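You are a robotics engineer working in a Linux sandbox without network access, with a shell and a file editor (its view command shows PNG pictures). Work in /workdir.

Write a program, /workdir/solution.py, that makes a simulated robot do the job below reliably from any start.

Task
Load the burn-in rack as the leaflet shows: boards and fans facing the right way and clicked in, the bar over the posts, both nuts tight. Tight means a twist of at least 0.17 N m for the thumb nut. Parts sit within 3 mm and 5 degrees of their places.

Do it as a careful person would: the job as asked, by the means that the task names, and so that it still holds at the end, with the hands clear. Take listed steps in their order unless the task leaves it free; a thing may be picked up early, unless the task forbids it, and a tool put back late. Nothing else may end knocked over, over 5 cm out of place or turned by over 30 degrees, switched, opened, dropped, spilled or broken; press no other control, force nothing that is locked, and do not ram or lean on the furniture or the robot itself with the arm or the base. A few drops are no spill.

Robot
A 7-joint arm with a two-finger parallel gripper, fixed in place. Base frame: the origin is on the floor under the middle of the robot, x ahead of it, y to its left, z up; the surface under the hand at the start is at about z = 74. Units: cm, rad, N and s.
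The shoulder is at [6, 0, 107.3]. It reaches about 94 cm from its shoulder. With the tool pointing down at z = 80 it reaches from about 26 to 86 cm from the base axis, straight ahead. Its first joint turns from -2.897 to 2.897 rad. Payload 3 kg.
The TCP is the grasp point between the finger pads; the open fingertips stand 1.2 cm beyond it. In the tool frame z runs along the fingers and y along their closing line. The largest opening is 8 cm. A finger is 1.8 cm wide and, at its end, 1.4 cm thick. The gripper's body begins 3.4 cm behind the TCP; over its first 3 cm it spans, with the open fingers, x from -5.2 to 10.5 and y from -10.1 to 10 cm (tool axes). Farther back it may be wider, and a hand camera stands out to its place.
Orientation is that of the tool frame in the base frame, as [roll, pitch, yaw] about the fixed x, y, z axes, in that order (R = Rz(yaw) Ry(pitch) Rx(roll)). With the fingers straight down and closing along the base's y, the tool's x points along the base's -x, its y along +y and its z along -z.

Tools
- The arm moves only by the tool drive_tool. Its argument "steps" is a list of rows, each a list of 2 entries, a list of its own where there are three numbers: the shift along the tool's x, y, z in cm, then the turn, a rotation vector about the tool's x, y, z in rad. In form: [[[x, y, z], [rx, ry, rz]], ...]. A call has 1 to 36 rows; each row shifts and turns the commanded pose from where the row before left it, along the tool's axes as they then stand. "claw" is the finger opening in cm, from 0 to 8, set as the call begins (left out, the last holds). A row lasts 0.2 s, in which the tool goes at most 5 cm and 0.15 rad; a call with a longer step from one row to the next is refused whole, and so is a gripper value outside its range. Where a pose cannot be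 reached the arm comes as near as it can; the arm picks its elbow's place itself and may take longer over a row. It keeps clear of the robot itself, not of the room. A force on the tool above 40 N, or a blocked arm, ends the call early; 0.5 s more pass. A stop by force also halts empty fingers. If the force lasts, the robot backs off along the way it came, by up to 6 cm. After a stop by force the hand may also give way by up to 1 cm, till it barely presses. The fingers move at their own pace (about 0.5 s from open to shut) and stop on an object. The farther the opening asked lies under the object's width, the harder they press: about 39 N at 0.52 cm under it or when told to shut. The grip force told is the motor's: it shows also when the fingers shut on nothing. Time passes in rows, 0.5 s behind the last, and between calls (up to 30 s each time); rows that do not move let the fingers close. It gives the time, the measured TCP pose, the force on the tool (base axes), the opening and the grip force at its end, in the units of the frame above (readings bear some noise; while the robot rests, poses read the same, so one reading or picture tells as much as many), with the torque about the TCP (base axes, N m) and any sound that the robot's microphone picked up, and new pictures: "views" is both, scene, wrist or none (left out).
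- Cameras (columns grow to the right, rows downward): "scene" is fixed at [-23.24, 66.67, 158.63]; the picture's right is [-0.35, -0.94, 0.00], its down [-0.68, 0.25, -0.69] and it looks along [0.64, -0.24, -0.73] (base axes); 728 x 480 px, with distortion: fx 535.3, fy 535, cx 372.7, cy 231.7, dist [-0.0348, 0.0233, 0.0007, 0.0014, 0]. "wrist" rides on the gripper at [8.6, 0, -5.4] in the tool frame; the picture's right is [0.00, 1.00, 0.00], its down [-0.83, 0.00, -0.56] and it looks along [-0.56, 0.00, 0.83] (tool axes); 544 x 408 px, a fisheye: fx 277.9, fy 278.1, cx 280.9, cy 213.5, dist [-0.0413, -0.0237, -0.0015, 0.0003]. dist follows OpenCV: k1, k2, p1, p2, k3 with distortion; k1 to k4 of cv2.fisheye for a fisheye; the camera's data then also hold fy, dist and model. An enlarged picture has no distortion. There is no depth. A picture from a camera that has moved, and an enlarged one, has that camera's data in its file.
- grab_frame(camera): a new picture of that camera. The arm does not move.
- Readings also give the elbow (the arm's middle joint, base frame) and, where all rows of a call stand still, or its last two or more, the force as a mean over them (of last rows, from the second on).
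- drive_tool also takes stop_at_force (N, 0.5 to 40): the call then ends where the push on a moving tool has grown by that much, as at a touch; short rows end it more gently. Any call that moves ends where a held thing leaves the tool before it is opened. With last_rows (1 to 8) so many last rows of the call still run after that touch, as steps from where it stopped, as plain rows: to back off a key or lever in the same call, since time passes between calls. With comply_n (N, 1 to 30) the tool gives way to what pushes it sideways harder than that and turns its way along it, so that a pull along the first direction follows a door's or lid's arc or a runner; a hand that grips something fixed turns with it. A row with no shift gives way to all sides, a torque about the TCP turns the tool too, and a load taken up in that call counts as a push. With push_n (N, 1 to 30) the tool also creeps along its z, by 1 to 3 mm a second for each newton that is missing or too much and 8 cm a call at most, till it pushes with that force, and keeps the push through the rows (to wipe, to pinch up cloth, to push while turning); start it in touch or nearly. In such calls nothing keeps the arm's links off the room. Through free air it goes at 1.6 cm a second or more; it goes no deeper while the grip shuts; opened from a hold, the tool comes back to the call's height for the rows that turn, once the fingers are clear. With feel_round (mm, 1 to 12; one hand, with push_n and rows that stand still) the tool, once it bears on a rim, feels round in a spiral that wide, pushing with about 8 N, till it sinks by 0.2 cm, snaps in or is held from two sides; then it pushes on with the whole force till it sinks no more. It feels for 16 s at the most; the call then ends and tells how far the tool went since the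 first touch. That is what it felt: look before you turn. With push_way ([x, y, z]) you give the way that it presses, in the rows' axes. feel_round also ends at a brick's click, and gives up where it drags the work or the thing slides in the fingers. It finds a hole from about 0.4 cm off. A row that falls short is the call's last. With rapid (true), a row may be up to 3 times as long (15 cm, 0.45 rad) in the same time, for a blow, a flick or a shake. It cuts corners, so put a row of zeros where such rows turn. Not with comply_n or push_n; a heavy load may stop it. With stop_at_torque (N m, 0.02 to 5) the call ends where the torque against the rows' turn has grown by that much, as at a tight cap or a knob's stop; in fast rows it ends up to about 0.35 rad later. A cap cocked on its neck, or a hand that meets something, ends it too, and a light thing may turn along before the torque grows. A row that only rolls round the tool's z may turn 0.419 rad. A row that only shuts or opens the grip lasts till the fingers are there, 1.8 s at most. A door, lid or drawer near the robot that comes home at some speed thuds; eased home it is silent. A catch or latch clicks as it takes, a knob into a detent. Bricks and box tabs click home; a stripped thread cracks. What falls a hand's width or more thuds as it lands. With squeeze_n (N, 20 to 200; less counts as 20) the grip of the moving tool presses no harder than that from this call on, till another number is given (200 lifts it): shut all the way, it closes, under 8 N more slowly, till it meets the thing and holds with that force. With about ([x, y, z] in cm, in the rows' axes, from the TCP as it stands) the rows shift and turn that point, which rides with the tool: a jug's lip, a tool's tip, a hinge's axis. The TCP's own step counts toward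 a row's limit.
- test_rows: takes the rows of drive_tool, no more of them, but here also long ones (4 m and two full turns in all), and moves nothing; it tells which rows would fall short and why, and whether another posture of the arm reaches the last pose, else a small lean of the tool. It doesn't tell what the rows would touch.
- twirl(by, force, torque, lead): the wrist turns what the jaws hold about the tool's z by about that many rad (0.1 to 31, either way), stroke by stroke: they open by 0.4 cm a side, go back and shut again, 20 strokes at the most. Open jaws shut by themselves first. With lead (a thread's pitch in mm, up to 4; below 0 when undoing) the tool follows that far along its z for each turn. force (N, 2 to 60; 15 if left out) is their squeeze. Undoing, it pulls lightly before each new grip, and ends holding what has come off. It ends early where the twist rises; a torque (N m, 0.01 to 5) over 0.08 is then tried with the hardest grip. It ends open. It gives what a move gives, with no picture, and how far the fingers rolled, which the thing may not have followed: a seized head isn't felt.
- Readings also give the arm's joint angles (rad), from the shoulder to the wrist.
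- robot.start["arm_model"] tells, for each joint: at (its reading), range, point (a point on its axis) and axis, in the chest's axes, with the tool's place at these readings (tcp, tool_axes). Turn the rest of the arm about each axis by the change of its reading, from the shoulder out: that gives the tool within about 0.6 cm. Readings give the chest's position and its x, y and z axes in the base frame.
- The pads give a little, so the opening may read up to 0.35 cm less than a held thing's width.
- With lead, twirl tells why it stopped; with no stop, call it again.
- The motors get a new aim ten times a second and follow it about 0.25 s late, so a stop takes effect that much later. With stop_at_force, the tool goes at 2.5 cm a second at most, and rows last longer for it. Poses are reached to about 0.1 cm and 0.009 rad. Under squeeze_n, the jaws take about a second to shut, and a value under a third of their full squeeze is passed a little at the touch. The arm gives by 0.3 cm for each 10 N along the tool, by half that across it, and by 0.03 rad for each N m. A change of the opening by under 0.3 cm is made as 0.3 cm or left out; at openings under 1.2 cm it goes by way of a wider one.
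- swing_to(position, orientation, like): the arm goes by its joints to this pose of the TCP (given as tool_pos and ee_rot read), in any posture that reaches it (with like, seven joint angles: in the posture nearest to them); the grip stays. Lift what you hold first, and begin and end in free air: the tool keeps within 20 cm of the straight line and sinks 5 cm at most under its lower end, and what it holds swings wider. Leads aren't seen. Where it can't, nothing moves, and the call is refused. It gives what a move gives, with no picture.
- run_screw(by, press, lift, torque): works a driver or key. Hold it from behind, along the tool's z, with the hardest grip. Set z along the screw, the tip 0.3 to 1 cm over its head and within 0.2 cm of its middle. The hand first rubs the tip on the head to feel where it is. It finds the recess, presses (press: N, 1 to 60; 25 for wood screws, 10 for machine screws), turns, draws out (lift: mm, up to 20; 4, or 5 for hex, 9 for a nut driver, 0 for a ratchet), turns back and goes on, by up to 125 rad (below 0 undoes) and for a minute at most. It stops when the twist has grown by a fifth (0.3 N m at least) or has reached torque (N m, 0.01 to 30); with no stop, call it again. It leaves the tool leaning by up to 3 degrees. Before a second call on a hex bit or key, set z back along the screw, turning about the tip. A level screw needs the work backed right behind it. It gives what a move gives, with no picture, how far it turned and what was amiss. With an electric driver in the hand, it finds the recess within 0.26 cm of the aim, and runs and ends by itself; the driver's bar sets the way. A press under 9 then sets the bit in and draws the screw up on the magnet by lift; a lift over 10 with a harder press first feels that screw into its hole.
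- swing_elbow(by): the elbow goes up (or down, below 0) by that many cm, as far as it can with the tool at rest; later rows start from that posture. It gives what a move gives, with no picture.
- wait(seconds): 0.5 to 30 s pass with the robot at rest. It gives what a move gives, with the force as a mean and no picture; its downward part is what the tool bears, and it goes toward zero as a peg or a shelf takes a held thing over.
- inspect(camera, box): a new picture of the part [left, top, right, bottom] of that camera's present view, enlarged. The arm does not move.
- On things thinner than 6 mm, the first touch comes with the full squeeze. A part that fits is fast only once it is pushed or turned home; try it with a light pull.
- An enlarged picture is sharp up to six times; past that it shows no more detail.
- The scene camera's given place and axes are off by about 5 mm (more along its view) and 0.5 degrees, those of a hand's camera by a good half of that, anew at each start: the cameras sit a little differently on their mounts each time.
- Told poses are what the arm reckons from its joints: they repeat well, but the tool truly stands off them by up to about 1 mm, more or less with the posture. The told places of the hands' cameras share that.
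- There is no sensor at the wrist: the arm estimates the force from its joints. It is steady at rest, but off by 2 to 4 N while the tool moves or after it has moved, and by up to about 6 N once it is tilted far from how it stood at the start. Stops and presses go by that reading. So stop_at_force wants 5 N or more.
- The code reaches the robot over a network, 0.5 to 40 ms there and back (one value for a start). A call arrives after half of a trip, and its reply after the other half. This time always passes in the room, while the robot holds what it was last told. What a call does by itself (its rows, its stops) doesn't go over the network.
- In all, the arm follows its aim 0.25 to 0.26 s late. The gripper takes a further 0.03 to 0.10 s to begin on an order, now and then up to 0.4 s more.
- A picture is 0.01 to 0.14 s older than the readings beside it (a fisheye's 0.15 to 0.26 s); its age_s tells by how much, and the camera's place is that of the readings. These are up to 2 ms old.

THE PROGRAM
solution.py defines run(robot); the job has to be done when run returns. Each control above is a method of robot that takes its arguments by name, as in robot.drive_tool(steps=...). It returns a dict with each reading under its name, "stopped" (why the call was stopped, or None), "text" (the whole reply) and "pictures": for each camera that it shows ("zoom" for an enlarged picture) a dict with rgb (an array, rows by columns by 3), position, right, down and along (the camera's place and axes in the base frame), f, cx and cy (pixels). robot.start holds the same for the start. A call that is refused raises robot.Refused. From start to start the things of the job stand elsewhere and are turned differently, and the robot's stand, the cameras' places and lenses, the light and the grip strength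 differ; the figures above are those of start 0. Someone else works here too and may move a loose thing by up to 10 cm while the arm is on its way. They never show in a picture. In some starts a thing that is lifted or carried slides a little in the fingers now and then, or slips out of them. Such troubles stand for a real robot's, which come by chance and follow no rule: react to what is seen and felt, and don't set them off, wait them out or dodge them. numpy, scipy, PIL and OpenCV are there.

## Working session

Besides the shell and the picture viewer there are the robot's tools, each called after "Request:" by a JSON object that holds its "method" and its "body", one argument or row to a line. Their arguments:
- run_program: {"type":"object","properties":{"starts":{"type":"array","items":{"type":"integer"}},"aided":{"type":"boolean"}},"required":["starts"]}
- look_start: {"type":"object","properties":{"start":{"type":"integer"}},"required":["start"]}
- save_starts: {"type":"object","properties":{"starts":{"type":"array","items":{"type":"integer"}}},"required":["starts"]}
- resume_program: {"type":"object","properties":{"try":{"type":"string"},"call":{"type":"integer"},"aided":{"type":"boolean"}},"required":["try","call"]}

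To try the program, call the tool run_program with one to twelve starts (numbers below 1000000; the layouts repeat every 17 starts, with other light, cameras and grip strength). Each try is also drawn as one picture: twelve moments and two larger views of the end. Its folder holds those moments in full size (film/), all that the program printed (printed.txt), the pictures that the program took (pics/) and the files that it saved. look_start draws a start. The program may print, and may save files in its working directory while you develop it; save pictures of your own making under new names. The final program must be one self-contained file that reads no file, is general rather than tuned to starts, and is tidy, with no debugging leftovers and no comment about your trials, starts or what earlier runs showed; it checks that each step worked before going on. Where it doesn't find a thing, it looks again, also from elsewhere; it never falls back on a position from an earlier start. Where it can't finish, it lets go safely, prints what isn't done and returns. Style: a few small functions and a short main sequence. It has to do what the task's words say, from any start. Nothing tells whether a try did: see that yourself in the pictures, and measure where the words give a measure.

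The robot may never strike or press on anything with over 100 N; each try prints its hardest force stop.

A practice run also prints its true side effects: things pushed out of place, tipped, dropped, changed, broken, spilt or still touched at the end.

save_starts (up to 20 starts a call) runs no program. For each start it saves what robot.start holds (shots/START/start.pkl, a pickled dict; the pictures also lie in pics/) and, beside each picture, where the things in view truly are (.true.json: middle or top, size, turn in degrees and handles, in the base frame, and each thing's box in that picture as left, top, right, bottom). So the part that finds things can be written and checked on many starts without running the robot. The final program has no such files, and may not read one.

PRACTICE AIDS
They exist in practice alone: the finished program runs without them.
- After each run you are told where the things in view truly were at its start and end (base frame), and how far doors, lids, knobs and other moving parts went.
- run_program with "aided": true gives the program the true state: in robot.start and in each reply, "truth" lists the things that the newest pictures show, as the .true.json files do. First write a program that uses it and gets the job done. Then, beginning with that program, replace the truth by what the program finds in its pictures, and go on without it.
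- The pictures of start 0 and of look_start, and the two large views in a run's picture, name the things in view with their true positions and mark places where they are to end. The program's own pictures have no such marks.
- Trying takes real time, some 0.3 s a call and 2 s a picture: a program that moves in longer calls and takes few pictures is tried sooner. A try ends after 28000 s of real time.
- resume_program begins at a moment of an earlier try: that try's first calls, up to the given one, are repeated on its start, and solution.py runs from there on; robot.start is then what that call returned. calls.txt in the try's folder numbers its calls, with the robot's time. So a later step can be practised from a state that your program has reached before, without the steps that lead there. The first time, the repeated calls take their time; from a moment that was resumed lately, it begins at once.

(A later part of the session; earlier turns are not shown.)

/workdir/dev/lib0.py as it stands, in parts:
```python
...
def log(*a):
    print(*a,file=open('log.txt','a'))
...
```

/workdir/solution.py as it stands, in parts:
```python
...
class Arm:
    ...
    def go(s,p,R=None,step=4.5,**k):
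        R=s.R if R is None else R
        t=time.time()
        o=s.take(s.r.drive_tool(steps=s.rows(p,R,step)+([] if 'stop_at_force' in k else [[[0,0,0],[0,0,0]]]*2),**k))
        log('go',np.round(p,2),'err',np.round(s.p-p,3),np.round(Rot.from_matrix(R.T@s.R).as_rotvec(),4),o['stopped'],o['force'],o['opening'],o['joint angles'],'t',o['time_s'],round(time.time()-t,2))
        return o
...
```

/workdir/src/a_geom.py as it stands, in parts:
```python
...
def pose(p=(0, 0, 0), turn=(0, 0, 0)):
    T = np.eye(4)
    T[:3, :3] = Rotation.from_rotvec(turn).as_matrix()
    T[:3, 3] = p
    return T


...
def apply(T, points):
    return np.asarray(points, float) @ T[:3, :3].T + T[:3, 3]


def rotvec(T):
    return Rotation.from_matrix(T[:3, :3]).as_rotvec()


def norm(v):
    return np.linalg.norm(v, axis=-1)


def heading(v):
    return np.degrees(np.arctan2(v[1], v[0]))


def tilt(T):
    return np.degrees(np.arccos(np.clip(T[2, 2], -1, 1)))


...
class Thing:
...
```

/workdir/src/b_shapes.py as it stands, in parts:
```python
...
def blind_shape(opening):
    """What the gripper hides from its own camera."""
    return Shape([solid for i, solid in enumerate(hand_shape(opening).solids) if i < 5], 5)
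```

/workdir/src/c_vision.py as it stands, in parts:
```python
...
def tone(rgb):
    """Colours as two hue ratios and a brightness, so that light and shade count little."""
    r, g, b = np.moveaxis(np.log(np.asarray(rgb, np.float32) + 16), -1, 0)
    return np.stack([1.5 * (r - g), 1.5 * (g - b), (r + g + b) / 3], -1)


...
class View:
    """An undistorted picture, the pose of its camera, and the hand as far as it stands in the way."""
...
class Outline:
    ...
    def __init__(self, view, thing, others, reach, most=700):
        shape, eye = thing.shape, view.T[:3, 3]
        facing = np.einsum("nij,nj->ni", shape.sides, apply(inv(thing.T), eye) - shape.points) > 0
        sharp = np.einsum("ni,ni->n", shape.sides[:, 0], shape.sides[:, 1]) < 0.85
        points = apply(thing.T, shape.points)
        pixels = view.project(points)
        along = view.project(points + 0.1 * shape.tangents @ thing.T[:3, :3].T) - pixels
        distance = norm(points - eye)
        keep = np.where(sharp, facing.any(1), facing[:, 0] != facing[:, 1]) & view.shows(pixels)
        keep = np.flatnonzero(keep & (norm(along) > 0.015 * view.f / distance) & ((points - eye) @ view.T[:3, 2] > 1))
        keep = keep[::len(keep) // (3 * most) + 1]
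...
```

View /workdir/start0/pics/000_scene.png

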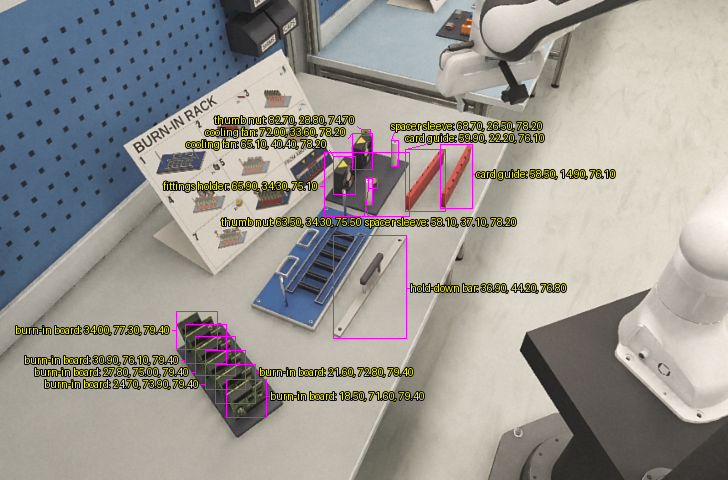

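```bash
cd /workdir && cat dev/lm.py mont.py; ls v runs shots/0 shots/0/pics; python -c "
import json,pickle
print(json.dumps(json.load(open('shots/0/pics/000_scene.true.json')))[:1500])
d=pickle.load(open('shots/0/start.pkl','rb'))
for k,v in d.items():
    if k=='pictures':
        for c,p in v.items(): print(c,{a:b for a,b in p.items() if a!='rgb'})
    else: print(k,repr(v)[:1800])
"
python - <<'E'
import cv2,numpy as np
ims=[cv2.imread(f'/workdir/shots/{s}/pics/000_scene.png') for s in range(17)]
for k in range(2):
    L=ims[k*9:(k+1)*9]
    L=[cv2.putText(i.copy(),str(k*9+j),(10,40),0,1.4,(0,0,255),3) for j,i in enumerate(L)]
    while len(L)<9: L.append(L[0]*0)
    cv2.imwrite(f'/workdir/v/all{k}.png',np.vstack([np.hstack(L[i*3:i*3+3]) for i in range(3)]))
E
```

```text
import pickle,sys,cv2,numpy as np
def tile(ims,cols,out,w=None,names=None):
    if w: ims=[cv2.resize(i,(w,int(i.shape[0]*w/i.shape[1])),interpolation=cv2.INTER_AREA) for i in ims]
    H=max(i.shape[0] for i in ims);W=max(i.shape[1] for i in ims)
    M=np.zeros(((len(ims)+cols-1)//cols*H,cols*W,3),np.uint8)
    for k,i in enumerate(ims):
        M[k//cols*H:k//cols*H+i.shape[0],k%cols*W:k%cols*W+i.shape[1]]=i
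        if names: cv2.putText(M,str(names[k]),(k%cols*W+3,k//cols*H+12),0,0.45,(255,0,255),1)
    cv2.imwrite(out,M[...,::-1])
if __name__=='__main__':
    L=pickle.load(open(sys.argv[1],'rb'))
    idx=[int(a) for a in sys.argv[3:]]
    if not idx: print([(i,p['tag']) for i,p in enumerate(L)])
    else: tile([L[i]['rgb'] for i in idx],int(sys.argv[2]),'v/a.png',names=idx)
import sys,cv2,numpy as np
def mont(files,out,cols=2,w=None):
    ims=[cv2.imread(f) for f in files]
    if w: ims=[cv2.resize(i,(w,int(i.shape[0]*w/i.shape[1])),interpolation=cv2.INTER_AREA) for i in ims]
    H=max(i.shape[0] for i in ims);W=max(i.shape[1] for i in ims)
    rows=(len(ims)+cols-1)//cols
    M=np.zeros((rows*H,cols*W,3),np.uint8)
    for k,i in enumerate(ims):
        M[k//cols*H:k//cols*H+i.shape[0],k%cols*W:k%cols*W+i.shape[1]]=i
        cv2.putText(M,files[k].split('/')[-1],(k%cols*W+3,k//cols*H+12),0,0.4,(255,0,255),1)
    cv2.imwrite(out,M)
if __name__=='__main__':
    mont(sys.argv[4:],sys.argv[1],int(sys.argv[2]),int(sys.argv[3]))
runs:
002_start2
003_start15
004_start2
005_start2
006_start2
007_start2
008_start2
009_start2

shots/0:
pics
start.pkl

shots/0/pics:
000_scene.json
000_scene.png
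000_scene.true.json
000_wrist.json
000_wrist.png
000_wrist.true.json

v:
a.png
b.png
c.png
sc0.png
sc1.png
sc2.png
{"time_s": 0.0, "things": [{"name": "card guide", "centre": [58.5, 14.9, 76.1], "size": [19.0, 1.2, 4.2], "yaw": -45.0, "tilt": 0, "foot_top_z": [74.0, 78.2], "box": [440, 144, 472, 208]}, {"name": "spacer sleeve", "centre": [58.1, 37.1, 78.2], "size": [1.4, 1.4, 6.9], "yaw": -45.0, "tilt": 0, "foot_top_z": [74.8, 81.7], "box": [365, 178, 372, 205]}, {"name": "card guide", "centre": [59.9, 22.2, 76.1], "size": [19.0, 1.2, 4.2], "yaw": 131.0, "tilt": 0, "foot_top_z": [74.0, 78.2], "box": [405, 149, 445, 211]}, {"name": "spacer sleeve", "centre": [68.7, 26.5, 78.2], "size": [1.4, 1.4, 6.9], "yaw": -45.0, "tilt": 0, "foot_top_z": [74.8, 81.7], "box": [391, 140, 398, 166]}, {"name": "hold-down bar", "centre": [36.9, 44.2, 76.8], "size": [27.6, 1.6, 5.6], "yaw": -49.0, "tilt": 0, "foot_top_z": [74.0, 79.6], "box": [333, 235, 406, 338]}, {"name": "burn-in board", "centre": [18.5, 71.6, 79.4], "size": [1.4, 5.8, 9.2], "yaw": -160.0, "tilt": 4, "foot_top_z": [74.7, 84.0], "box": [226, 379, 266, 417]}, {"name": "burn-in board", "centre": [21.6, 72.8, 79.4], "size": [1.4, 5.8, 9.2], "yaw": -160.0, "tilt": 4, "foot_top_z": [74.7, 84.0], "box": [215, 364, 255, 403]}, {"name": "burn-in board", "centre": [24.7, 73.9, 79.4], "size": [1.4, 5.8, 9.2], "yaw": -160.0, "tilt": 4, "foot_top_z": [74.7, 84.0], "box": [205, 350, 245, 389]}, {"name": "burn-in board", "centre": [27.8, 75.0, 79.4], "size": [1.4, 5.8, 9.2], "yaw": -160.0, "tilt": 4, "foot_top_z": [74.7, 84.0], "box": [195, 336, 235, 375
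stopped None
text 'time_s: 0.0\ntool_pos: [49.48, 16.6, 102.37]\nee_rot: [3.141, -0.002, 3.14]\nforce: [0.0, 0.0, 0.0]\nmoment: [0.0, 0.0, 0.0]\nopening: 8.0\ngripper_force: 0.1\njoint angles: [0.367, -0.187, -0.002, 2.41, 0.0, 0.92, 0.367]\nelbow: [8.09, 0.79, 139.9]\nchest position: [0.01, -0.02, 107.3]\nchest axes: [[1.0, -0.0002, 0.0], [0.0002, 1.0, 0.0], [0.0, 0.0, 1.0]]'
time_s 0.0
tool_pos [49.48, 16.6, 102.37]
ee_rot [3.141, -0.002, 3.14]
force [0.0, 0.0, 0.0]
moment [0.0, 0.0, 0.0]
opening 8.0
gripper_force 0.1
joint angles [0.367, -0.187, -0.002, 2.41, 0.0, 0.92, 0.367]
elbow [8.09, 0.79, 139.9]
chest position [0.01, -0.02, 107.3]
chest axes [[1.0, -0.0002, 0.0], [0.0002, 1.0, 0.0], [0.0, 0.0, 1.0]]
scene {'position': array([-23.24,  66.67, 158.63]), 'right': array([-0.3482, -0.9374,  0.    ]), 'down': array([-0.6827,  0.2536, -0.6853]), 'along': array([ 0.6424, -0.2386, -0.7283]), 'f': 535.3, 'cx': 372.7, 'cy': 231.7, 'fy': 535.0, 'dist': array([-0.0348,  0.0233,  0.0007,  0.0014,  0.    ]), 'model': 'radial', 'age_s': 0.064}
wrist {'position': array([ 40.83,  16.47, 107.77]), 'right': array([ 0.0017,  1.    , -0.0015]), 'down': array([ 8.288e-01, -6.000e-04,  5.596e-01]), 'along': array([ 0.5596, -0.0023, -0.8288]), 'f': 277.9, 'cx': 280.9, 'cy': 213.5, 'fy': 278.1, 'dist': array([-0.0413, -0.0237, -0.0015,  0.0003]), 'model': 'fisheye', 'age_s': 0.236}
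arm_model {'at': [0.36582, -0.18605, -0.00122, 2.4096, -0.00035, 0.91996, 0.36617], 'range': [[-2.86234, 2.86234], [-1.72788, 1.72788], [-2.86234, 2.86234], [0.10472, 3.03687], [-2.86234, 2.86234], [-0.57596, 3.12414], [-3.64774, 2.07694]], 'point': [[6.0, 0.0, 0.0], [6.0, 0.0, 0.0], [0.54, -2.09, 31.06], [8.12, 0.8, 32.58], [41.3, 13.47, 15.81], [41.3, 13.47, 15.81], [49.5, 16.6, 5.09]], 'axis': [[0.0, 0.0, 1.0], [-0.3578, 0.9338, 0.0], [-0.1727, -0.0662, 0.9828], [-0.3567, 0.9342, 0.0002], [0.7421, 0.2835, -0.6075], [-0.3568, 0.9342, 0.0], [-0.0019, -0.0007, -1.0]], 'slides': [False, False, False, False, False, False, False], 'tcp': [49.48, 16.6, -4.91], 'tool_axes': [[-1.0, 0.0012, 0.0019], [0.0012, 1.0, -0.0007], [-0.0019, -0.0007, -1.0]]}
```

View /workdir/v/all0.png

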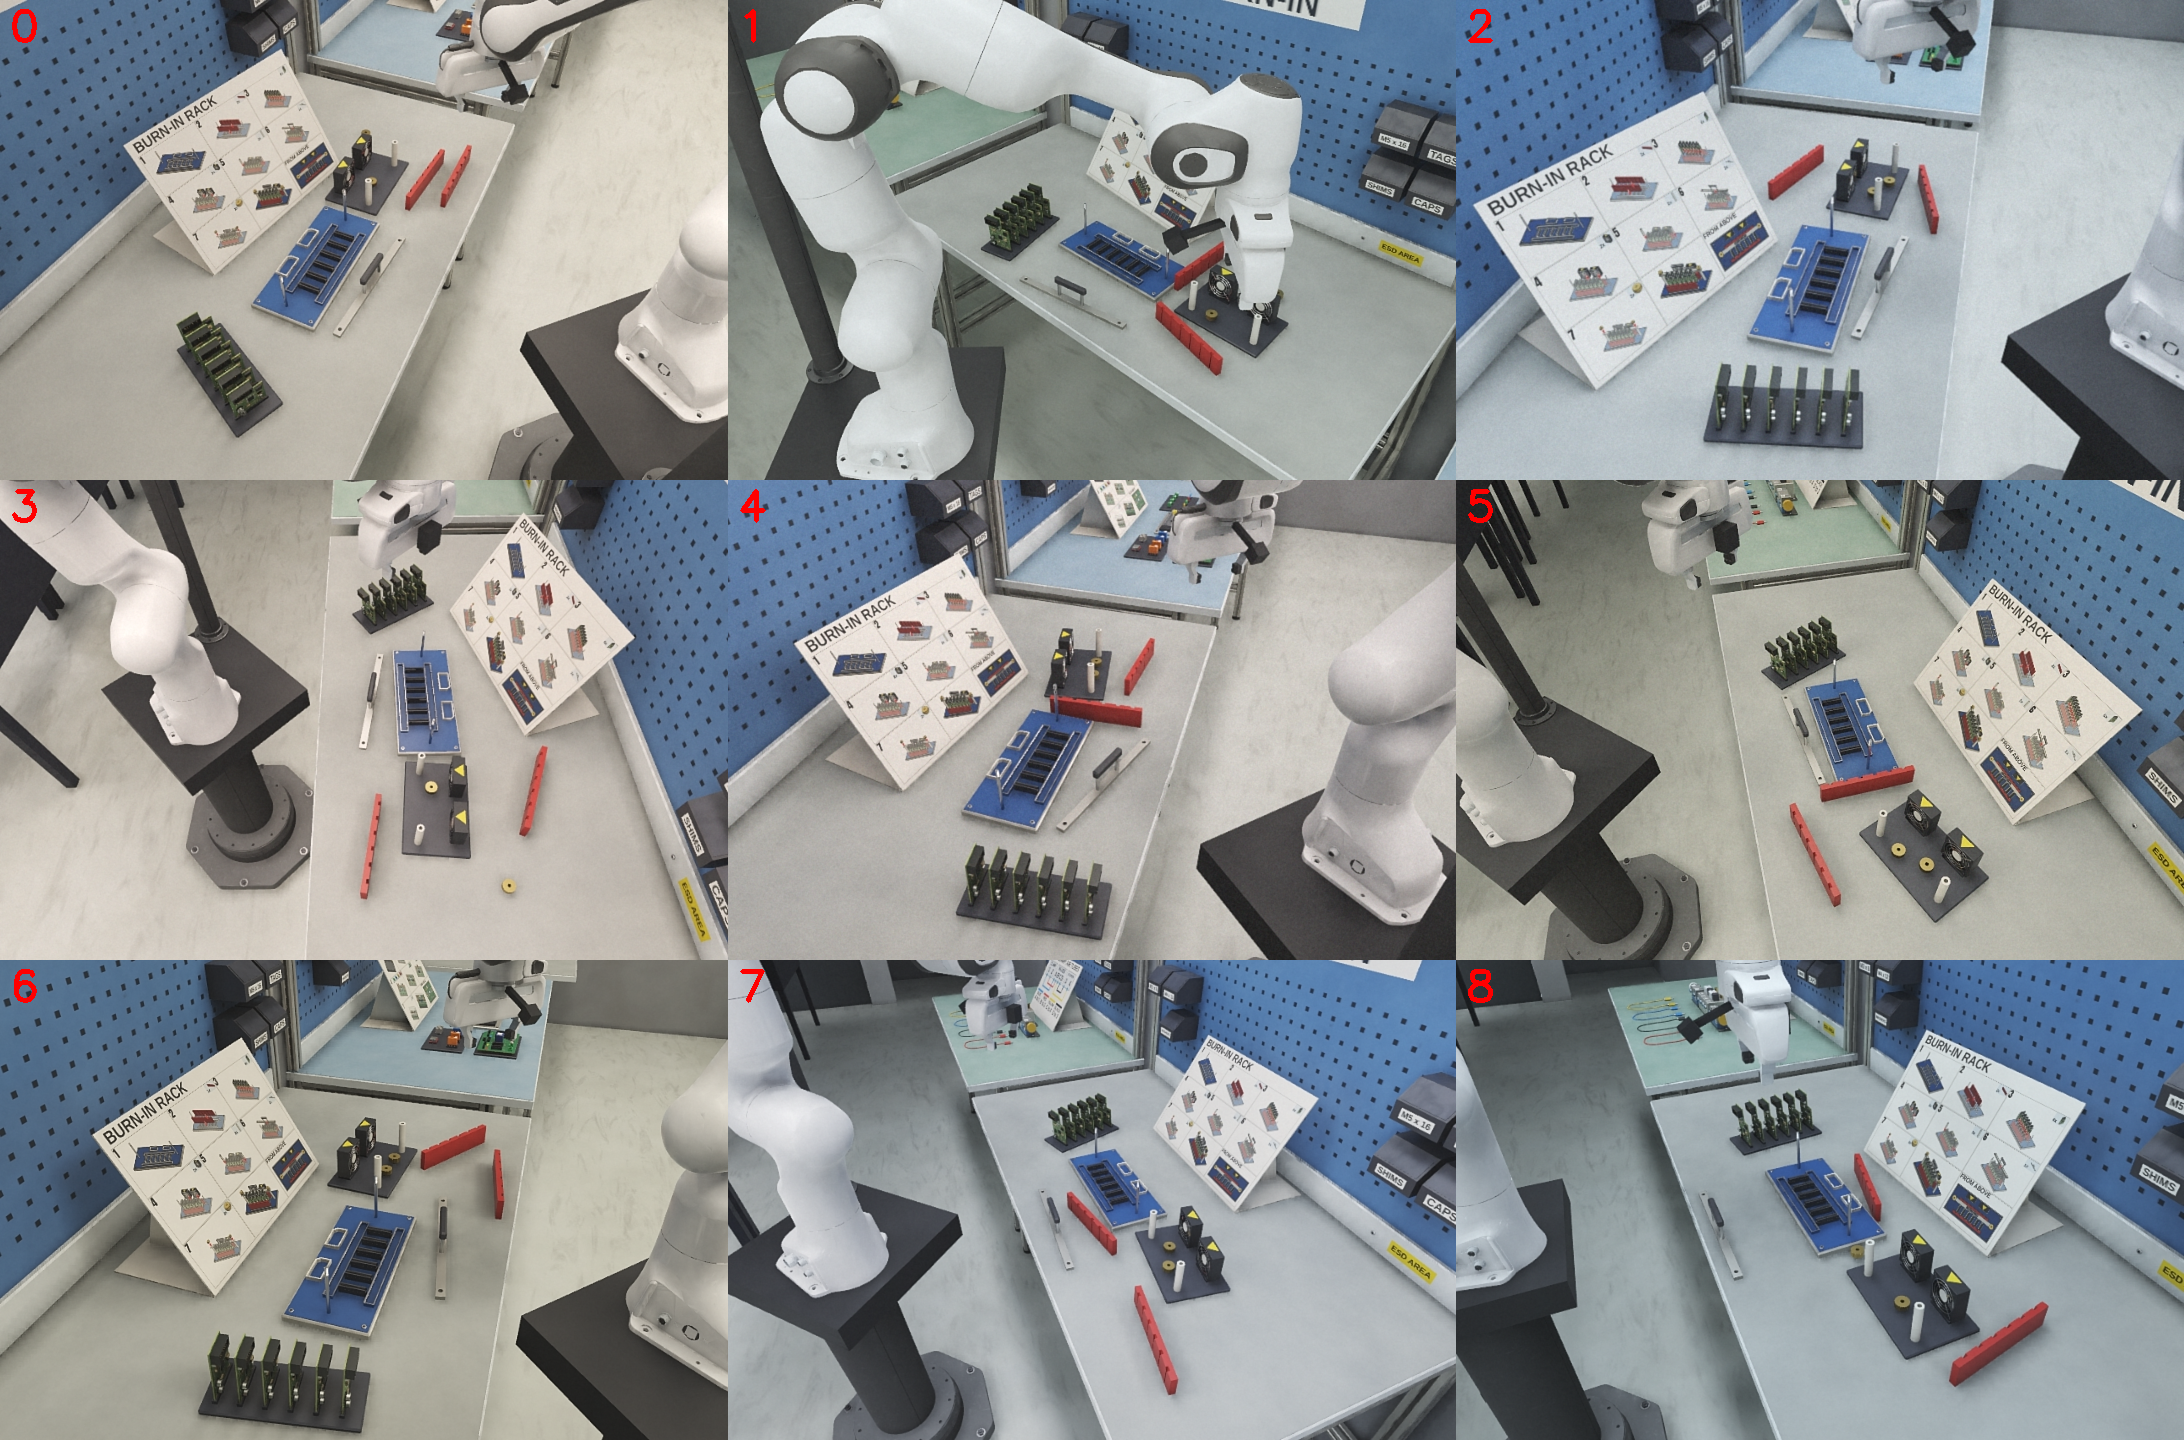

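View /workdir/v/all1.png

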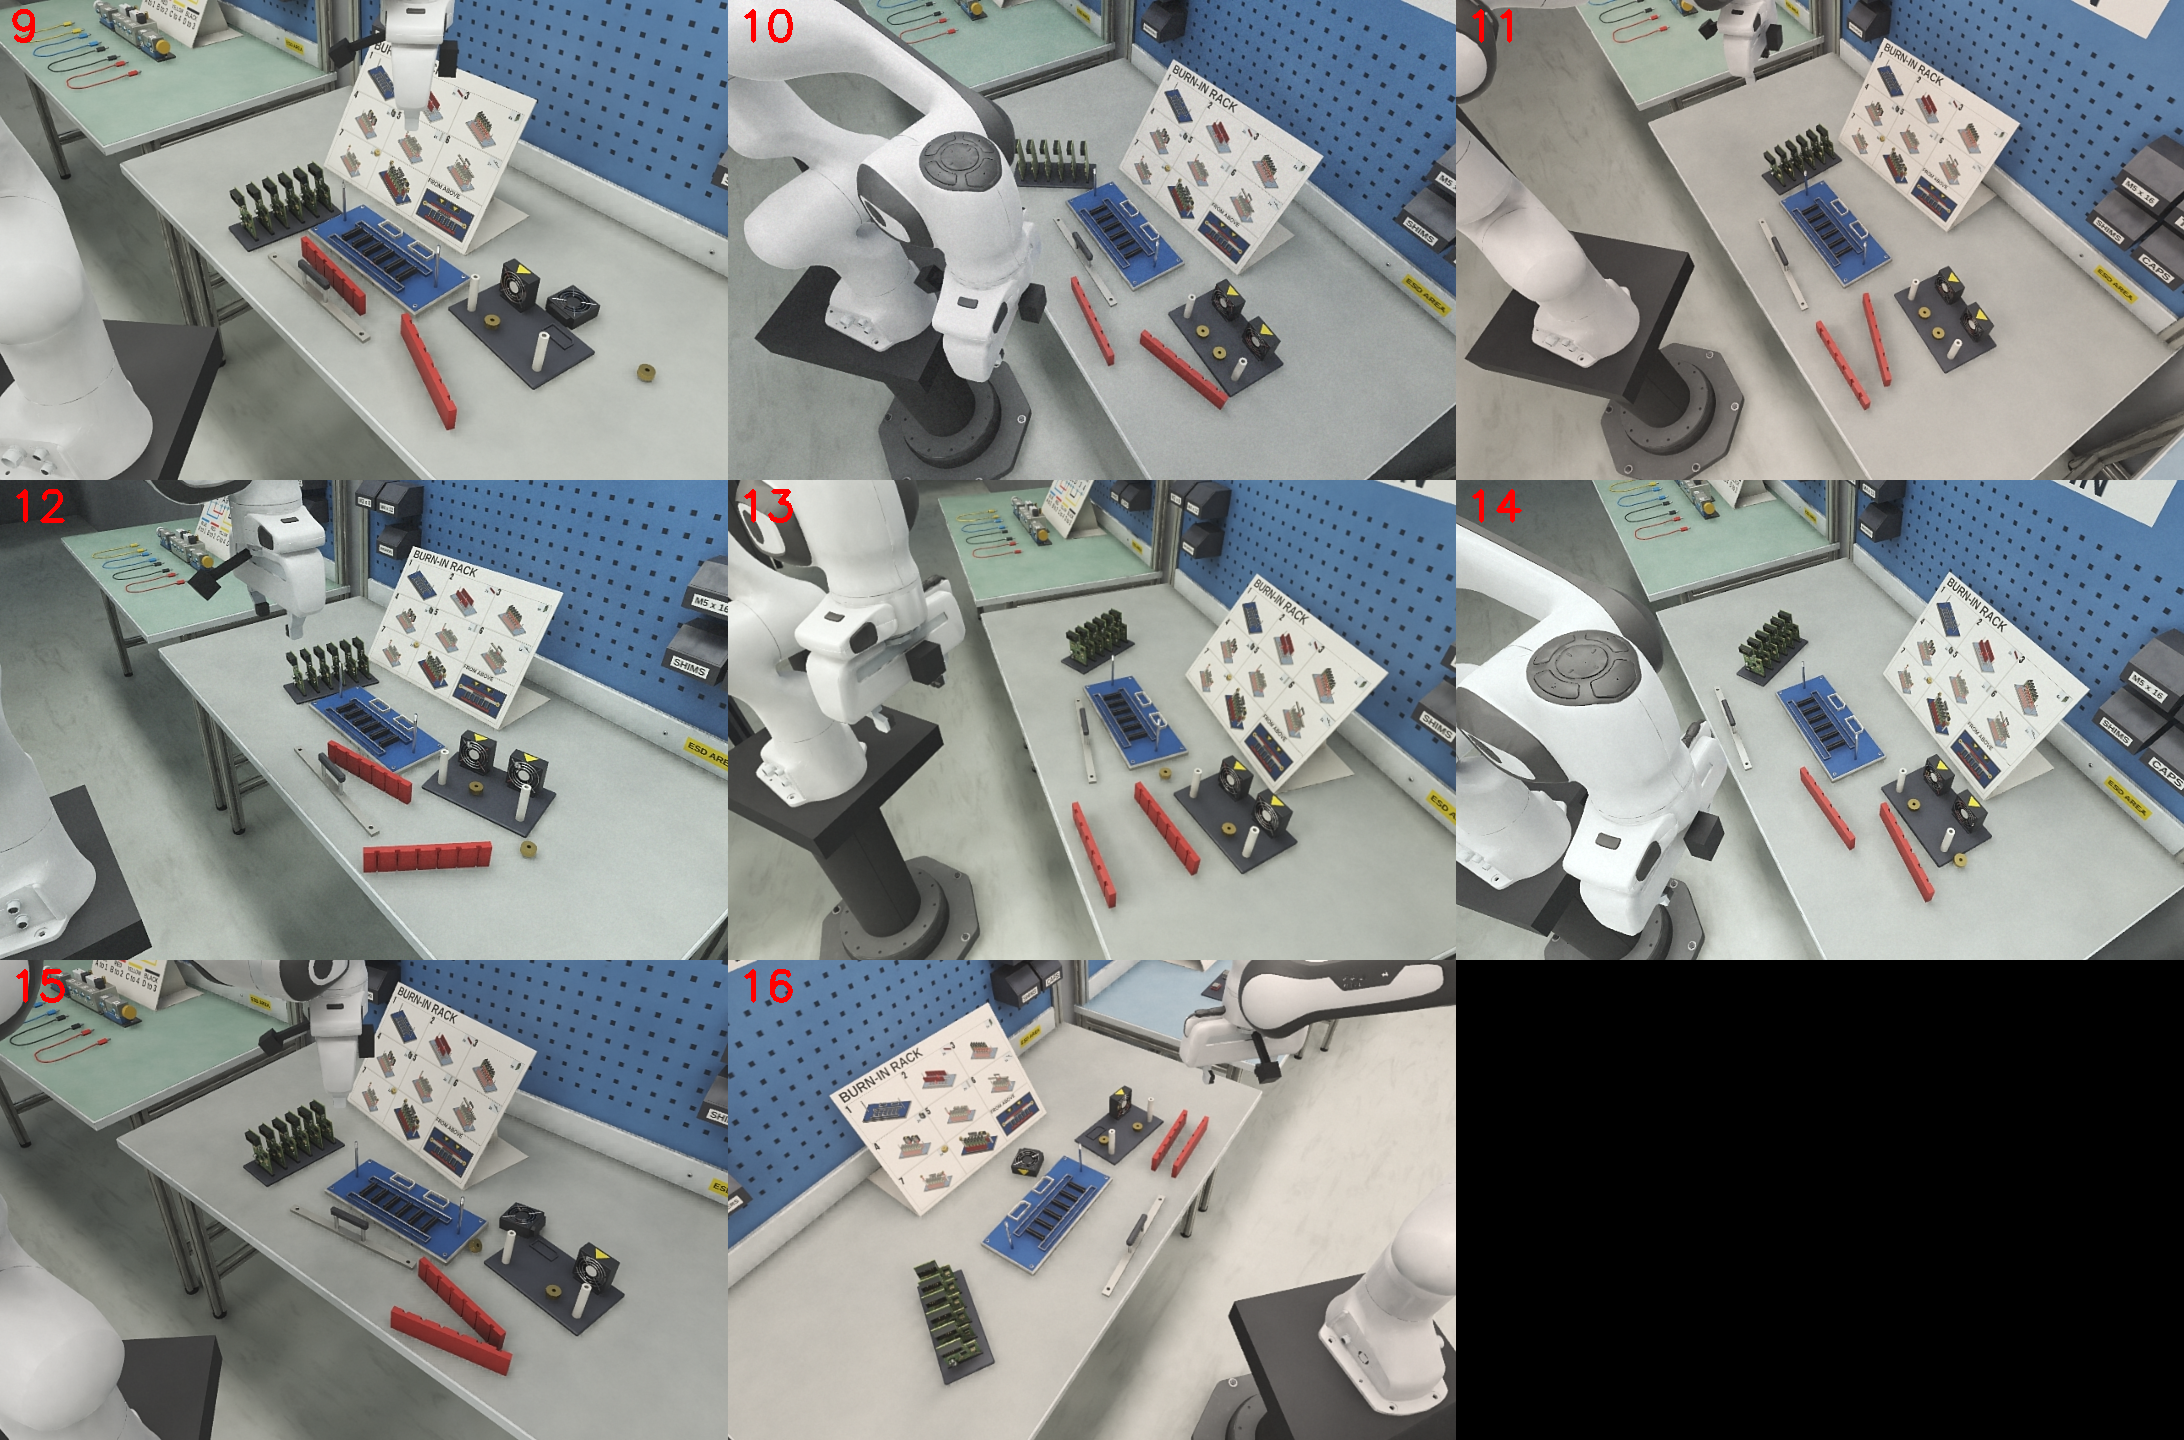

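```bash
cd /workdir && cat > src/d_arm.py <<'E'


# ------------------------------------------------------------------ the arm and its cameras

BENCH_Z = 74.0
DOWN = rot("y", 180)
STILL = [[[0, 0, 0], [0, 0, 0]]]


class Trouble(Exception):
    """A step did not work."""


def line(A, B, stride):
    """Poses from A straight to B, at most a stride apart."""
    step = inv(A) @ B
    count = int(max(norm(step[:3, 3]) / stride, norm(rotvec(step)) / min(0.1, 0.1 * stride))) + 1
    return [A @ pose(step[:3, 3] * k, rotvec(step) * k) for k in np.arange(1, count + 1) / count]


def camera_pose(picture):
    T = pose(picture["position"])
    T[:3, :3] = Rotation.from_matrix(np.c_[picture["right"], picture["down"], picture["along"]]).as_matrix()
    return T


def balanced(rgb, gain):
    return np.uint8((rgb * gain).clip(1, 255))


def white_balance(rgb):
    """The gain that gives the bench, the commonest light grey in a picture, its usual colour."""
    colours = rgb.reshape(-1, 3)[::7]
    tones = tone(colours)
    grey = (abs(tones[:, :2]) < 0.25).all(1) & (tones[:, 2] > np.percentile(tones[:, 2], 90) - 0.6)
    return COLOURS[BENCH] / np.median(colours[grey], 0)


class Arm:
    def __init__(self, robot):
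        self.robot, self.model = robot, {key: np.array(value) for key, value in robot.start["arm_model"].items()}
        self.chest = np.array(robot.start["chest position"])
        self.shoulder = self.chest + self.model["point"][0]
        self.note(robot.start)
        self.lens = robot.start["pictures"]["wrist"]
        self.mount, self.mount_error, self.gain = inv(self.T) @ camera_pose(self.lens), np.eye(4), None

    def note(self, reply):
        self.T = pose(reply["tool_pos"], Rotation.from_euler("xyz", reply["ee_rot"]).as_rotvec())
        self.opening, self.force = reply["opening"], np.array(reply["force"])
        self.stopped, self.text = reply["stopped"], reply["text"]

    def polar(self, T):
        """A pose as bearing, radius and height about the shoulder, the tool's lean (two numbers) and its spin."""
        offset = T[:3, 3] - self.shoulder
        local = rot("z", -heading(offset)) @ T @ DOWN
        axis = np.cross((0, 0, 1), local[:3, 2])
        lean = axis / max(norm(axis), 1e-9) * np.radians(tilt(local))
        spin = (heading((pose(turn=-lean) @ local)[:3, 0]) + 135) % 360 - 135
        return np.array([heading(offset), norm(offset[:2]), offset[2], *lean[:2], spin])

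    def from_polar(self, values):
        bearing, radius, height, lean_x, lean_y, spin = values
        return (pose(self.shoulder) @ rot("z", bearing) @ pose((radius, 0, height), (lean_x, lean_y, 0))
                @ rot("z", spin) @ DOWN)

    def arc(self, A, B):
        """Poses from A round the robot to B, the way that the last joint can go."""
        a, b = self.polar(A), self.polar(B)
        travel = norm(np.r_[np.radians(b[0] - a[0]) * max(a[1], b[1]), (b - a)[1:3]])
        turn = np.radians(abs(b[0] - a[0] + b[5] - a[5])) + norm((b - a)[3:5])
        count = int(1.5 * max(travel / 4, turn / 0.13)) + 1
        return [self.from_polar(a + (b - a) * k * k * (3 - 2 * k)) for k in np.arange(1, count + 1) / count]

    def kinematics(self, joints):
        """For rows of joint angles: the tool's axes and place, and each joint's axis and place."""
        model, R, p = self.model, np.eye(3), np.zeros((len(joints), 3))
        axes, points = np.zeros((2, len(joints), 7, 3))
        for i in range(7):
            axes[:, i], points[:, i] = R @ model["axis"][i], R @ model["point"][i] + p
            turn = Rotation.from_rotvec(axes[:, i] * (joints[:, i, None] - model["at"][i])).as_matrix()
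            R, p = turn @ R, np.einsum("nij,nj->ni", turn, p - points[:, i]) + points[:, i]
        return R @ model["tool_axes"].T, R @ model["tcp"] + p + self.chest, axes, points + self.chest

    def reaches(self, poses):
        """Which poses the arm reaches, elbow up and off its limits, and where its wrist then is."""
        poses, low, high = np.array(poses), *(self.model["range"].T + [[0.1], [-0.1]])
        low[[2, 3, 4, 5]], high[[2, 4]] = (-0.5, 0.72, -1.6, -0.35), (0.5, 1.6)
        joints = np.array([(np.radians(v[0]), 0.3, 0, 1.7, 0, 1.1, -np.radians(v[5])) for v in map(self.polar, poses)])
        for _ in range(25):
            R, p, axes, points = self.kinematics(joints)
            error = np.c_[(poses[:, :3, 3] - p) / 30, Rotation.from_matrix(poses[:, :3, :3] @ R.swapaxes(1, 2)).as_rotvec()]
            J = np.concatenate([np.cross(axes, p[:, None] - points) / 30, axes], 2) * np.array([1, 1, 0.3, 1, 1, 1, 1])[:, None]
            step = (J @ np.linalg.solve(J.swapaxes(1, 2) @ J + 0.002 * np.eye(6), error[..., None]))[..., 0]
            joints = (joints + step.clip(-0.4, 0.4) * (1, 1, 0.3, 1, 1, 1, 1)).clip(low, high)
        return norm(error) < 0.004, points[:, 5]

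    def follow(self, poses, rest=2, **options):
        """Drives through the poses, one a row; says whether it went all the way."""
        steps = [inv(A) @ B for A, B in zip([self.T] + poses, poses)]
        rows = [[step[:3, 3].tolist(), rotvec(step).tolist()] for step in steps] + STILL * rest
        for i in range(0, len(rows), 36):
            self.note(self.robot.drive_tool(steps=rows[i:i + 36], **options))
            if self.stopped:
                return False
        return True

    def settle(self, T, within=0.025):
        for _ in range(5):
            error = inv(self.T) @ T
            if norm(error[:3, 3]) + 8 * norm(rotvec(error)) < 2 * within:
                break
            self.follow(line(self.T, T, 0.5))

    def grip(self, opening, **options):
        self.follow([], 4, claw=float(opening), **options)

    def look(self, point, radius):
        """An enlarged picture, by the hand's camera, of what lies within the radius of the point."""
        local = apply(inv(self.T @ self.mount), point)
        off_axis = np.arctan2(norm(local[:2]), local[2])
        middle = (self.lens["cx"], self.lens["cy"]) + self.lens["f"] * off_axis * local[:2] / (norm(local[:2]) + 1e-9)
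        size = np.array(self.lens["rgb"].shape[1::-1]) - 1
        half = np.clip(self.lens["f"] * np.arctan(radius / norm(local)), 50, 200)
        middle = middle.clip(half, size - half)
        picture = self.robot.inspect(camera="wrist", box=[*(middle - half), *(middle + half)])["pictures"]["zoom"]
        if self.gain is None:
            self.gain = white_balance(picture["rgb"])
        hand = Thing("hand", blind_shape(round(self.opening, 1)), self.T)
        return View(balanced(picture["rgb"], self.gain), picture["f"], (picture["cx"], picture["cy"]),
                    camera_pose(picture) @ self.mount_error, [hand])

    def look_from_outside(self):
        picture = self.robot.grab_frame(camera="scene")["pictures"]["scene"]
        f, centre = picture["f"], (picture["cx"], picture["cy"])
        lens = np.array([[f, 0, centre[0]], [0, picture.get("fy", f), centre[1]], [0, 0, 1]])
        plain = np.array([[f, 0, centre[0]], [0, f, centre[1]], [0, 0, 1]])
        rgb = cv2.undistort(picture["rgb"], lens, np.array(picture.get("dist", np.zeros(5))), None, plain)
        return View(balanced(rgb, white_balance(rgb)), f, centre, camera_pose(picture))
E
cat > dev/e6.py <<'E'
import pickle
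def run(robot):
    arm=Arm(robot); rng=np.random.default_rng(0); out=[]
    for i in range(170):
        lean=rng.choice([0,15,30,45,60]); d=rng.uniform(0,2*np.pi)
        v=[rng.uniform(-30,60),rng.uniform(25,90),rng.uniform(76,100)-107.3,np.radians(lean)*np.cos(d),np.radians(lean)*np.sin(d),rng.uniform(-125,215)]
        T=arm.from_polar(v); P=arm.arc(arm.T,T); P=P[::-1][::max(1,len(P)//30+1)][::-1]
        steps=[inv(A)@B for A,B in zip([arm.T]+P,P)]
        r=robot.test_rows(steps=[[s[:3,3].tolist(),rotvec(s).tolist()] for s in steps])
        ok,_=arm.reaches(P)
        out.append((v,ok,r['text'],r.get('would fall short')))
    pickle.dump(out,open('log.pkl','wb'))
E
cat > build.sh <<'E'
#!/bin/bash
# usage: build.sh [extra files]
cd /workdir; cat src/[a-y]_*.py "$@" > solution.py; python -m pyflakes solution.py 2>/dev/null; python -m py_compile solution.py; wc -l solution.py
E
chmod +x build.sh; ./build.sh dev/e6.py; python - <<'E'
import json,glob
from collections import defaultdict
D=defaultdict(list)
for s in range(17):
    for c in ('scene','wrist'):
        for t in json.load(open(f'/workdir/shots/{s}/pics/000_{c}.true.json'))['things']:
            D[t['name']].append((s,t['tilt']))
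for k,v in D.items(): print(k,len(v),sorted(set(x for x in v if x[1]>5)))
E
cat runs/009_start2/log.txt | cut -c1-220 | tail -20
```

```text
646 solution.py
card guide 68 []
spacer sleeve 68 []
hold-down bar 34 []
burn-in board 204 []
cooling fan 68 [(9, 90), (15, 98), (16, 90)]
thumb nut 68 [(14, 12), (15, 47)]
fittings holder 14 []
leaflet 2 []
board holder 6 []
T fix [ 0.02 -0.02  0.04] [ 0. -2. -3.] [0.3, 1.7, 1.2] 28.4 None
go [40. 16. 84.] err [ 0.   -0.02  0.01] [-0.0006 -0.002   0.0048] None [0.0, -0.1, 0.6] 0.0 [0.654, 0.026, -0.209, 2.803, 0.021, 0.312, -0.356] t 29.5 0.19
T fix [ 0.01 -0.01 -0.01] [-1. -2.  5.] [0.0, -0.1, 0.6] 29.5 None
go [40. 16. 84.] err [-0.02  0.    0.03] [ 0.0016  0.003  -0.0002] None [0.0, 0.5, 0.8] 0.0 [0.654, 0.026, -0.211, 2.8, 0.01, 0.319, -0.353] t 30.6 0.35
T fix [ 0.01  0.01 -0.03] [ 2.  3. -0.] [0.0, 0.5, 0.8] 30.6 None
T down [-0.01  0.01  1.95] [ 2.  3. -0.] [0.7, 0.0, 2.5] 31.9 None
T down [0.01 0.02 3.99] [ 2.  3. -0.] [-0.2, 0.5, 2.2] 33.2 None
T down [-0.01  0.01  6.  ] [ 2.  3. -0.] [-0.8, 0.2, 2.4] 34.6 None
T touch [0.04 0.08 8.71] [-0.  5. -0.] [0.6, 0.7, 1.5] 38.4 stopped in row 17: the force on the tool changed by as much as was asked; the commanded pose now lies on the row's line, as far along as the tool got
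T time_s: 38.4 | tool_pos: [39.91, 16.03, 75.29] | ee_rot: [-3.142, -0.005, -2.356] | force: [0.6, 0.7, 1.5] | moment: [-0.19, 0.14, 0.11] | opening: 0.0 | gripper_force: 20.2 | joint angles: [0.552, 0.36, -0.047, 2.731,
T zero [0.02 0.05 8.78] [ 2.  3. -0.] [1.4, 0.9, 1.9] 39.3 None
T press [0.02 0.05 8.78] [-0.  2. -0.] [0.3, -0.2, 7.4] 40.0 None
T press [0.02 0.05 8.78] [-0.  2. -0.] [-0.9, -1.0, 13.1] 40.7 None
T press [0.02 0.05 8.78] [-0.  2. -0.] [-2.4, -2.0, 19.4] 41.4 None
T up [0.08 0.03 7.41] [ 2.  3. -0.] [0.5, 0.7, 0.5] 42.1 None
T touch [0.05 0.06 8.77] [-0.  3. -0.] [0.5, -0.5, 1.2] 45.7 stopped in row 16: the force on the tool passed its limit at 40 N (the readings are from after the stop); the commanded pose is now the measured one
T push [0.05 0.06 8.77] [-0.  2. -0.] [-2.3, -2.7, 15.7] 47.2 None
T time_s: 47.2 | tool_pos: [39.92, 16.01, 75.23] | ee_rot: [-3.142, -0.002, -2.356] | force: [-2.3, -2.7, 15.7] | mean force: [-2.18, -2.74, 13.67] | moment: [-0.04, 0.14, 0.08] | opening: 0.0 | gripper_force: 0.1 | join
T up [0.06 0.04 6.29] [ 2.  3. -0.] [0.3, -0.3, -0.6] 47.9 None
T {'stopped': None, 'text': 'would fall short: row 1 (row 1: the arm is stretched; short by 16.2 cm and 0.0 rad; no clear posture reaches the last pose from here)', 'would fall short': 'row 1 (row 1: the arm is stretched
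```

Request:
{"method": "run_program", "body": {
  "starts": [2]
}}

```text
start 2: the program ran to its end; ended at 6 s after 170 calls; force stops 0; side effects: none; picture: runs/010_start2/film.png
truly, at the start (base frame, cm): card guide middle [73.4, 28.2, 76.1], turned 116.0 degrees; spacer sleeve middle [54.7, 20.3, 78.2], turned -49.0 degrees; card guide middle [51.2, 10.3, 76.1], turned 150.0 degrees; spacer sleeve middle [64.5, 9.0, 78.2], turned -49.0 degrees; hold-down bar middle [36.1, 31.7, 76.8], turned -53.0 degrees; burn-in board middle [15.7, 51.3, 79.4], turned -123.0 degrees; burn-in board middle [17.6, 54.0, 79.4], turned -123.0 degrees; burn-in board middle [19.4, 56.8, 79.4], turned -123.0 degrees; burn-in board middle [21.2, 59.5, 79.4], turned -123.0 degrees; burn-in board middle [23.0, 62.3, 79.4], turned -123.0 degrees; burn-in board middle [24.8, 65.1, 79.4], turned -123.0 degrees; cooling fan middle [62.0, 23.0, 78.2], turned -49.0 degrees; thumb nut middle [58.7, 18.4, 75.5], turned 150.0 degrees; cooling fan middle [68.3, 15.8, 78.2], turned -49.0 degrees; thumb nut middle [60.4, 13.3, 75.5], turned 7.0 degrees; fittings holder middle [62.2, 16.9, 75.1], turned -49.0 degrees
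truly, at the end (base frame, cm): card guide middle [73.4, 28.2, 76.1], turned 116.0 degrees; spacer sleeve middle [54.7, 20.3, 78.2], turned -49.0 degrees; card guide middle [51.2, 10.3, 76.1], turned 150.0 degrees; spacer sleeve middle [64.5, 9.0, 78.2], turned -49.0 degrees; hold-down bar middle [36.1, 31.7, 76.8], turned -53.0 degrees; burn-in board middle [15.7, 51.3, 79.4], turned -123.0 degrees; burn-in board middle [17.6, 54.0, 79.4], turned -123.0 degrees; burn-in board middle [19.4, 56.8, 79.4], turned -123.0 degrees; burn-in board middle [21.2, 59.5, 79.4], turned -123.0 degrees; burn-in board middle [23.0, 62.3, 79.4], turned -123.0 degrees; burn-in board middle [24.8, 65.1, 79.4], turned -123.0 degrees; cooling fan middle [62.0, 23.0, 78.2], turned -49.0 degrees; thumb nut middle [58.7, 18.4, 75.5], turned 150.0 degrees; cooling fan middle [68.3, 15.8, 78.2], turned -49.0 degrees; thumb nut middle [60.4, 13.3, 75.5], turned 7.0 degrees; fittings holder middle [62.2, 16.9, 75.1], turned -49.0 degrees
```

```bash
cd /workdir && python - <<'E'
import pickle,numpy as np
np.set_printoptions(precision=2,suppress=True,linewidth=170)
from collections import Counter
L=pickle.load(open('runs/010_start2/log.pkl','rb'))
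c=Counter()
for v,ok,text,fs in L:
    good='no row' in text.lower() or not fs or 'none' in str(fs).lower()
    c[(bool(ok.all()),good)]+=1
    if ok.all()!=good: print(np.array(v),ok.all(),ok[-1],text[:150])
print(c)
E
```

```text
[-26.98  72.43 -27.08   0.49  -0.61 168.48] False False every row is in reach
[ 25.38  49.94  -7.37  -0.    -0.   208.48] False False every row is in reach
[ 28.54  69.75 -21.97  -0.31  -0.72 -79.07] False False every row is in reach
[ -9.56  65.51 -29.28   0.61  -0.5  158.1 ] False False every row is in reach
[  2.86  31.86 -16.2    0.98  -0.37 190.23] False False every row is in reach
[  7.32  72.74 -14.23   0.23  -1.02 191.9 ] False False every row is in reach
[ 34.73  26.04 -13.11   0.     0.    49.34] False False every row is in reach
[ 20.6   41.83 -25.5    0.26  -0.06 176.96] False False every row is in reach
[  3.25  60.92 -17.05   1.01  -0.27 163.42] False False every row is in reach
[ -1.23  37.19 -15.16  -0.66  -0.42 -58.66] False False every row is in reach
[ 41.07  31.03 -17.41  -0.    -0.   -57.94] False False every row is in reach
[ 45.15  49.82 -23.49   0.96   0.42 212.97] False False every row is in reach
[ 41.93  45.95 -12.18   0.19  -0.76 -48.39] False False every row is in reach
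[  18.73   32.32  -21.53   -0.45    0.26 -124.9 ] False False every row is in reach
[ 46.67  34.03 -14.41  -0.01  -0.26 154.18] False False every row is in reach
[ 52.25  55.95 -10.57   0.02  -1.05 113.53] False False every row is in reach
[  44.14   83.29  -17.3    -0.11   -0.24 -111.33] False False every row is in reach
[ 21.21  78.69 -18.53  -0.25  -1.02 151.5 ] False False every row is in reach
[-18.54  72.2  -24.58  -0.89  -0.55 -60.19] False False every row is in reach
[ 13.6   83.42 -29.24  -0.96  -0.41 111.69] False False every row is in reach
[  20.12   39.46  -17.91    0.26   -1.02 -120.87] False False every row is in reach
[-28.39  62.7  -26.71   0.94   0.46 206.68] False False every row is in reach
[  8.33  50.79 -26.45   0.45   0.27 193.89] False False every row is in reach
[ 18.23  68.67 -13.05  -0.69  -0.37 -87.66] False False every row is in reach
[  3.19  62.42 -17.78  -0.34  -0.71 193.43] False False every row is in reach
[ 41.    64.44 -26.7   -0.51  -0.59 -85.  ] False False every row is in reach
[ 20.25  50.17 -16.33  -0.35  -0.7   76.25] False False every row is in reach
[ 30.23  25.43 -26.91   0.     0.    18.1 ] False False every row is in reach
[-27.25  29.3  -30.63   0.    -0.   101.42] False False every row is in reach
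[-16.57  30.68 -13.61  -0.     0.   167.54] False False every row is in reach
[ 15.91  34.97 -25.88   0.61  -0.5   29.2 ] False False every row is in reach
[ 12.    78.94 -18.73   0.33  -0.41 200.15] False False every row is in reach
[ -5.59  50.03 -27.13  -0.59  -0.52 134.14] False False every row is in reach
[-28.73  32.26 -27.43  -0.2   -0.17  -4.75] False False every row is in reach
[ -8.44  42.59 -22.28   0.71  -0.33 194.85] False False every row is in reach
[ 59.58  80.8  -16.4   -0.     0.   -59.07] False False every row is in reach
[ -13.68   55.53   -7.49   -0.45   -0.64 -119.61] False False every row is in reach
[ -9.63  27.12 -26.97   0.21  -0.16 137.81] False False every row is in reach
[ 11.09  27.97 -11.87  -0.     0.   183.55] False False every row is in reach
[ 45.94  25.25 -15.32  -0.79   0.02 135.91] False False every row is in reach
[ 38.77  40.8  -30.71   0.26  -0.45  98.81] False False every row is in reach
[  0.58  25.01 -19.72   0.26   0.05  81.72] False False every row is in reach
Counter({(True, True): 92, (False, True): 42, (False, False): 36})
```

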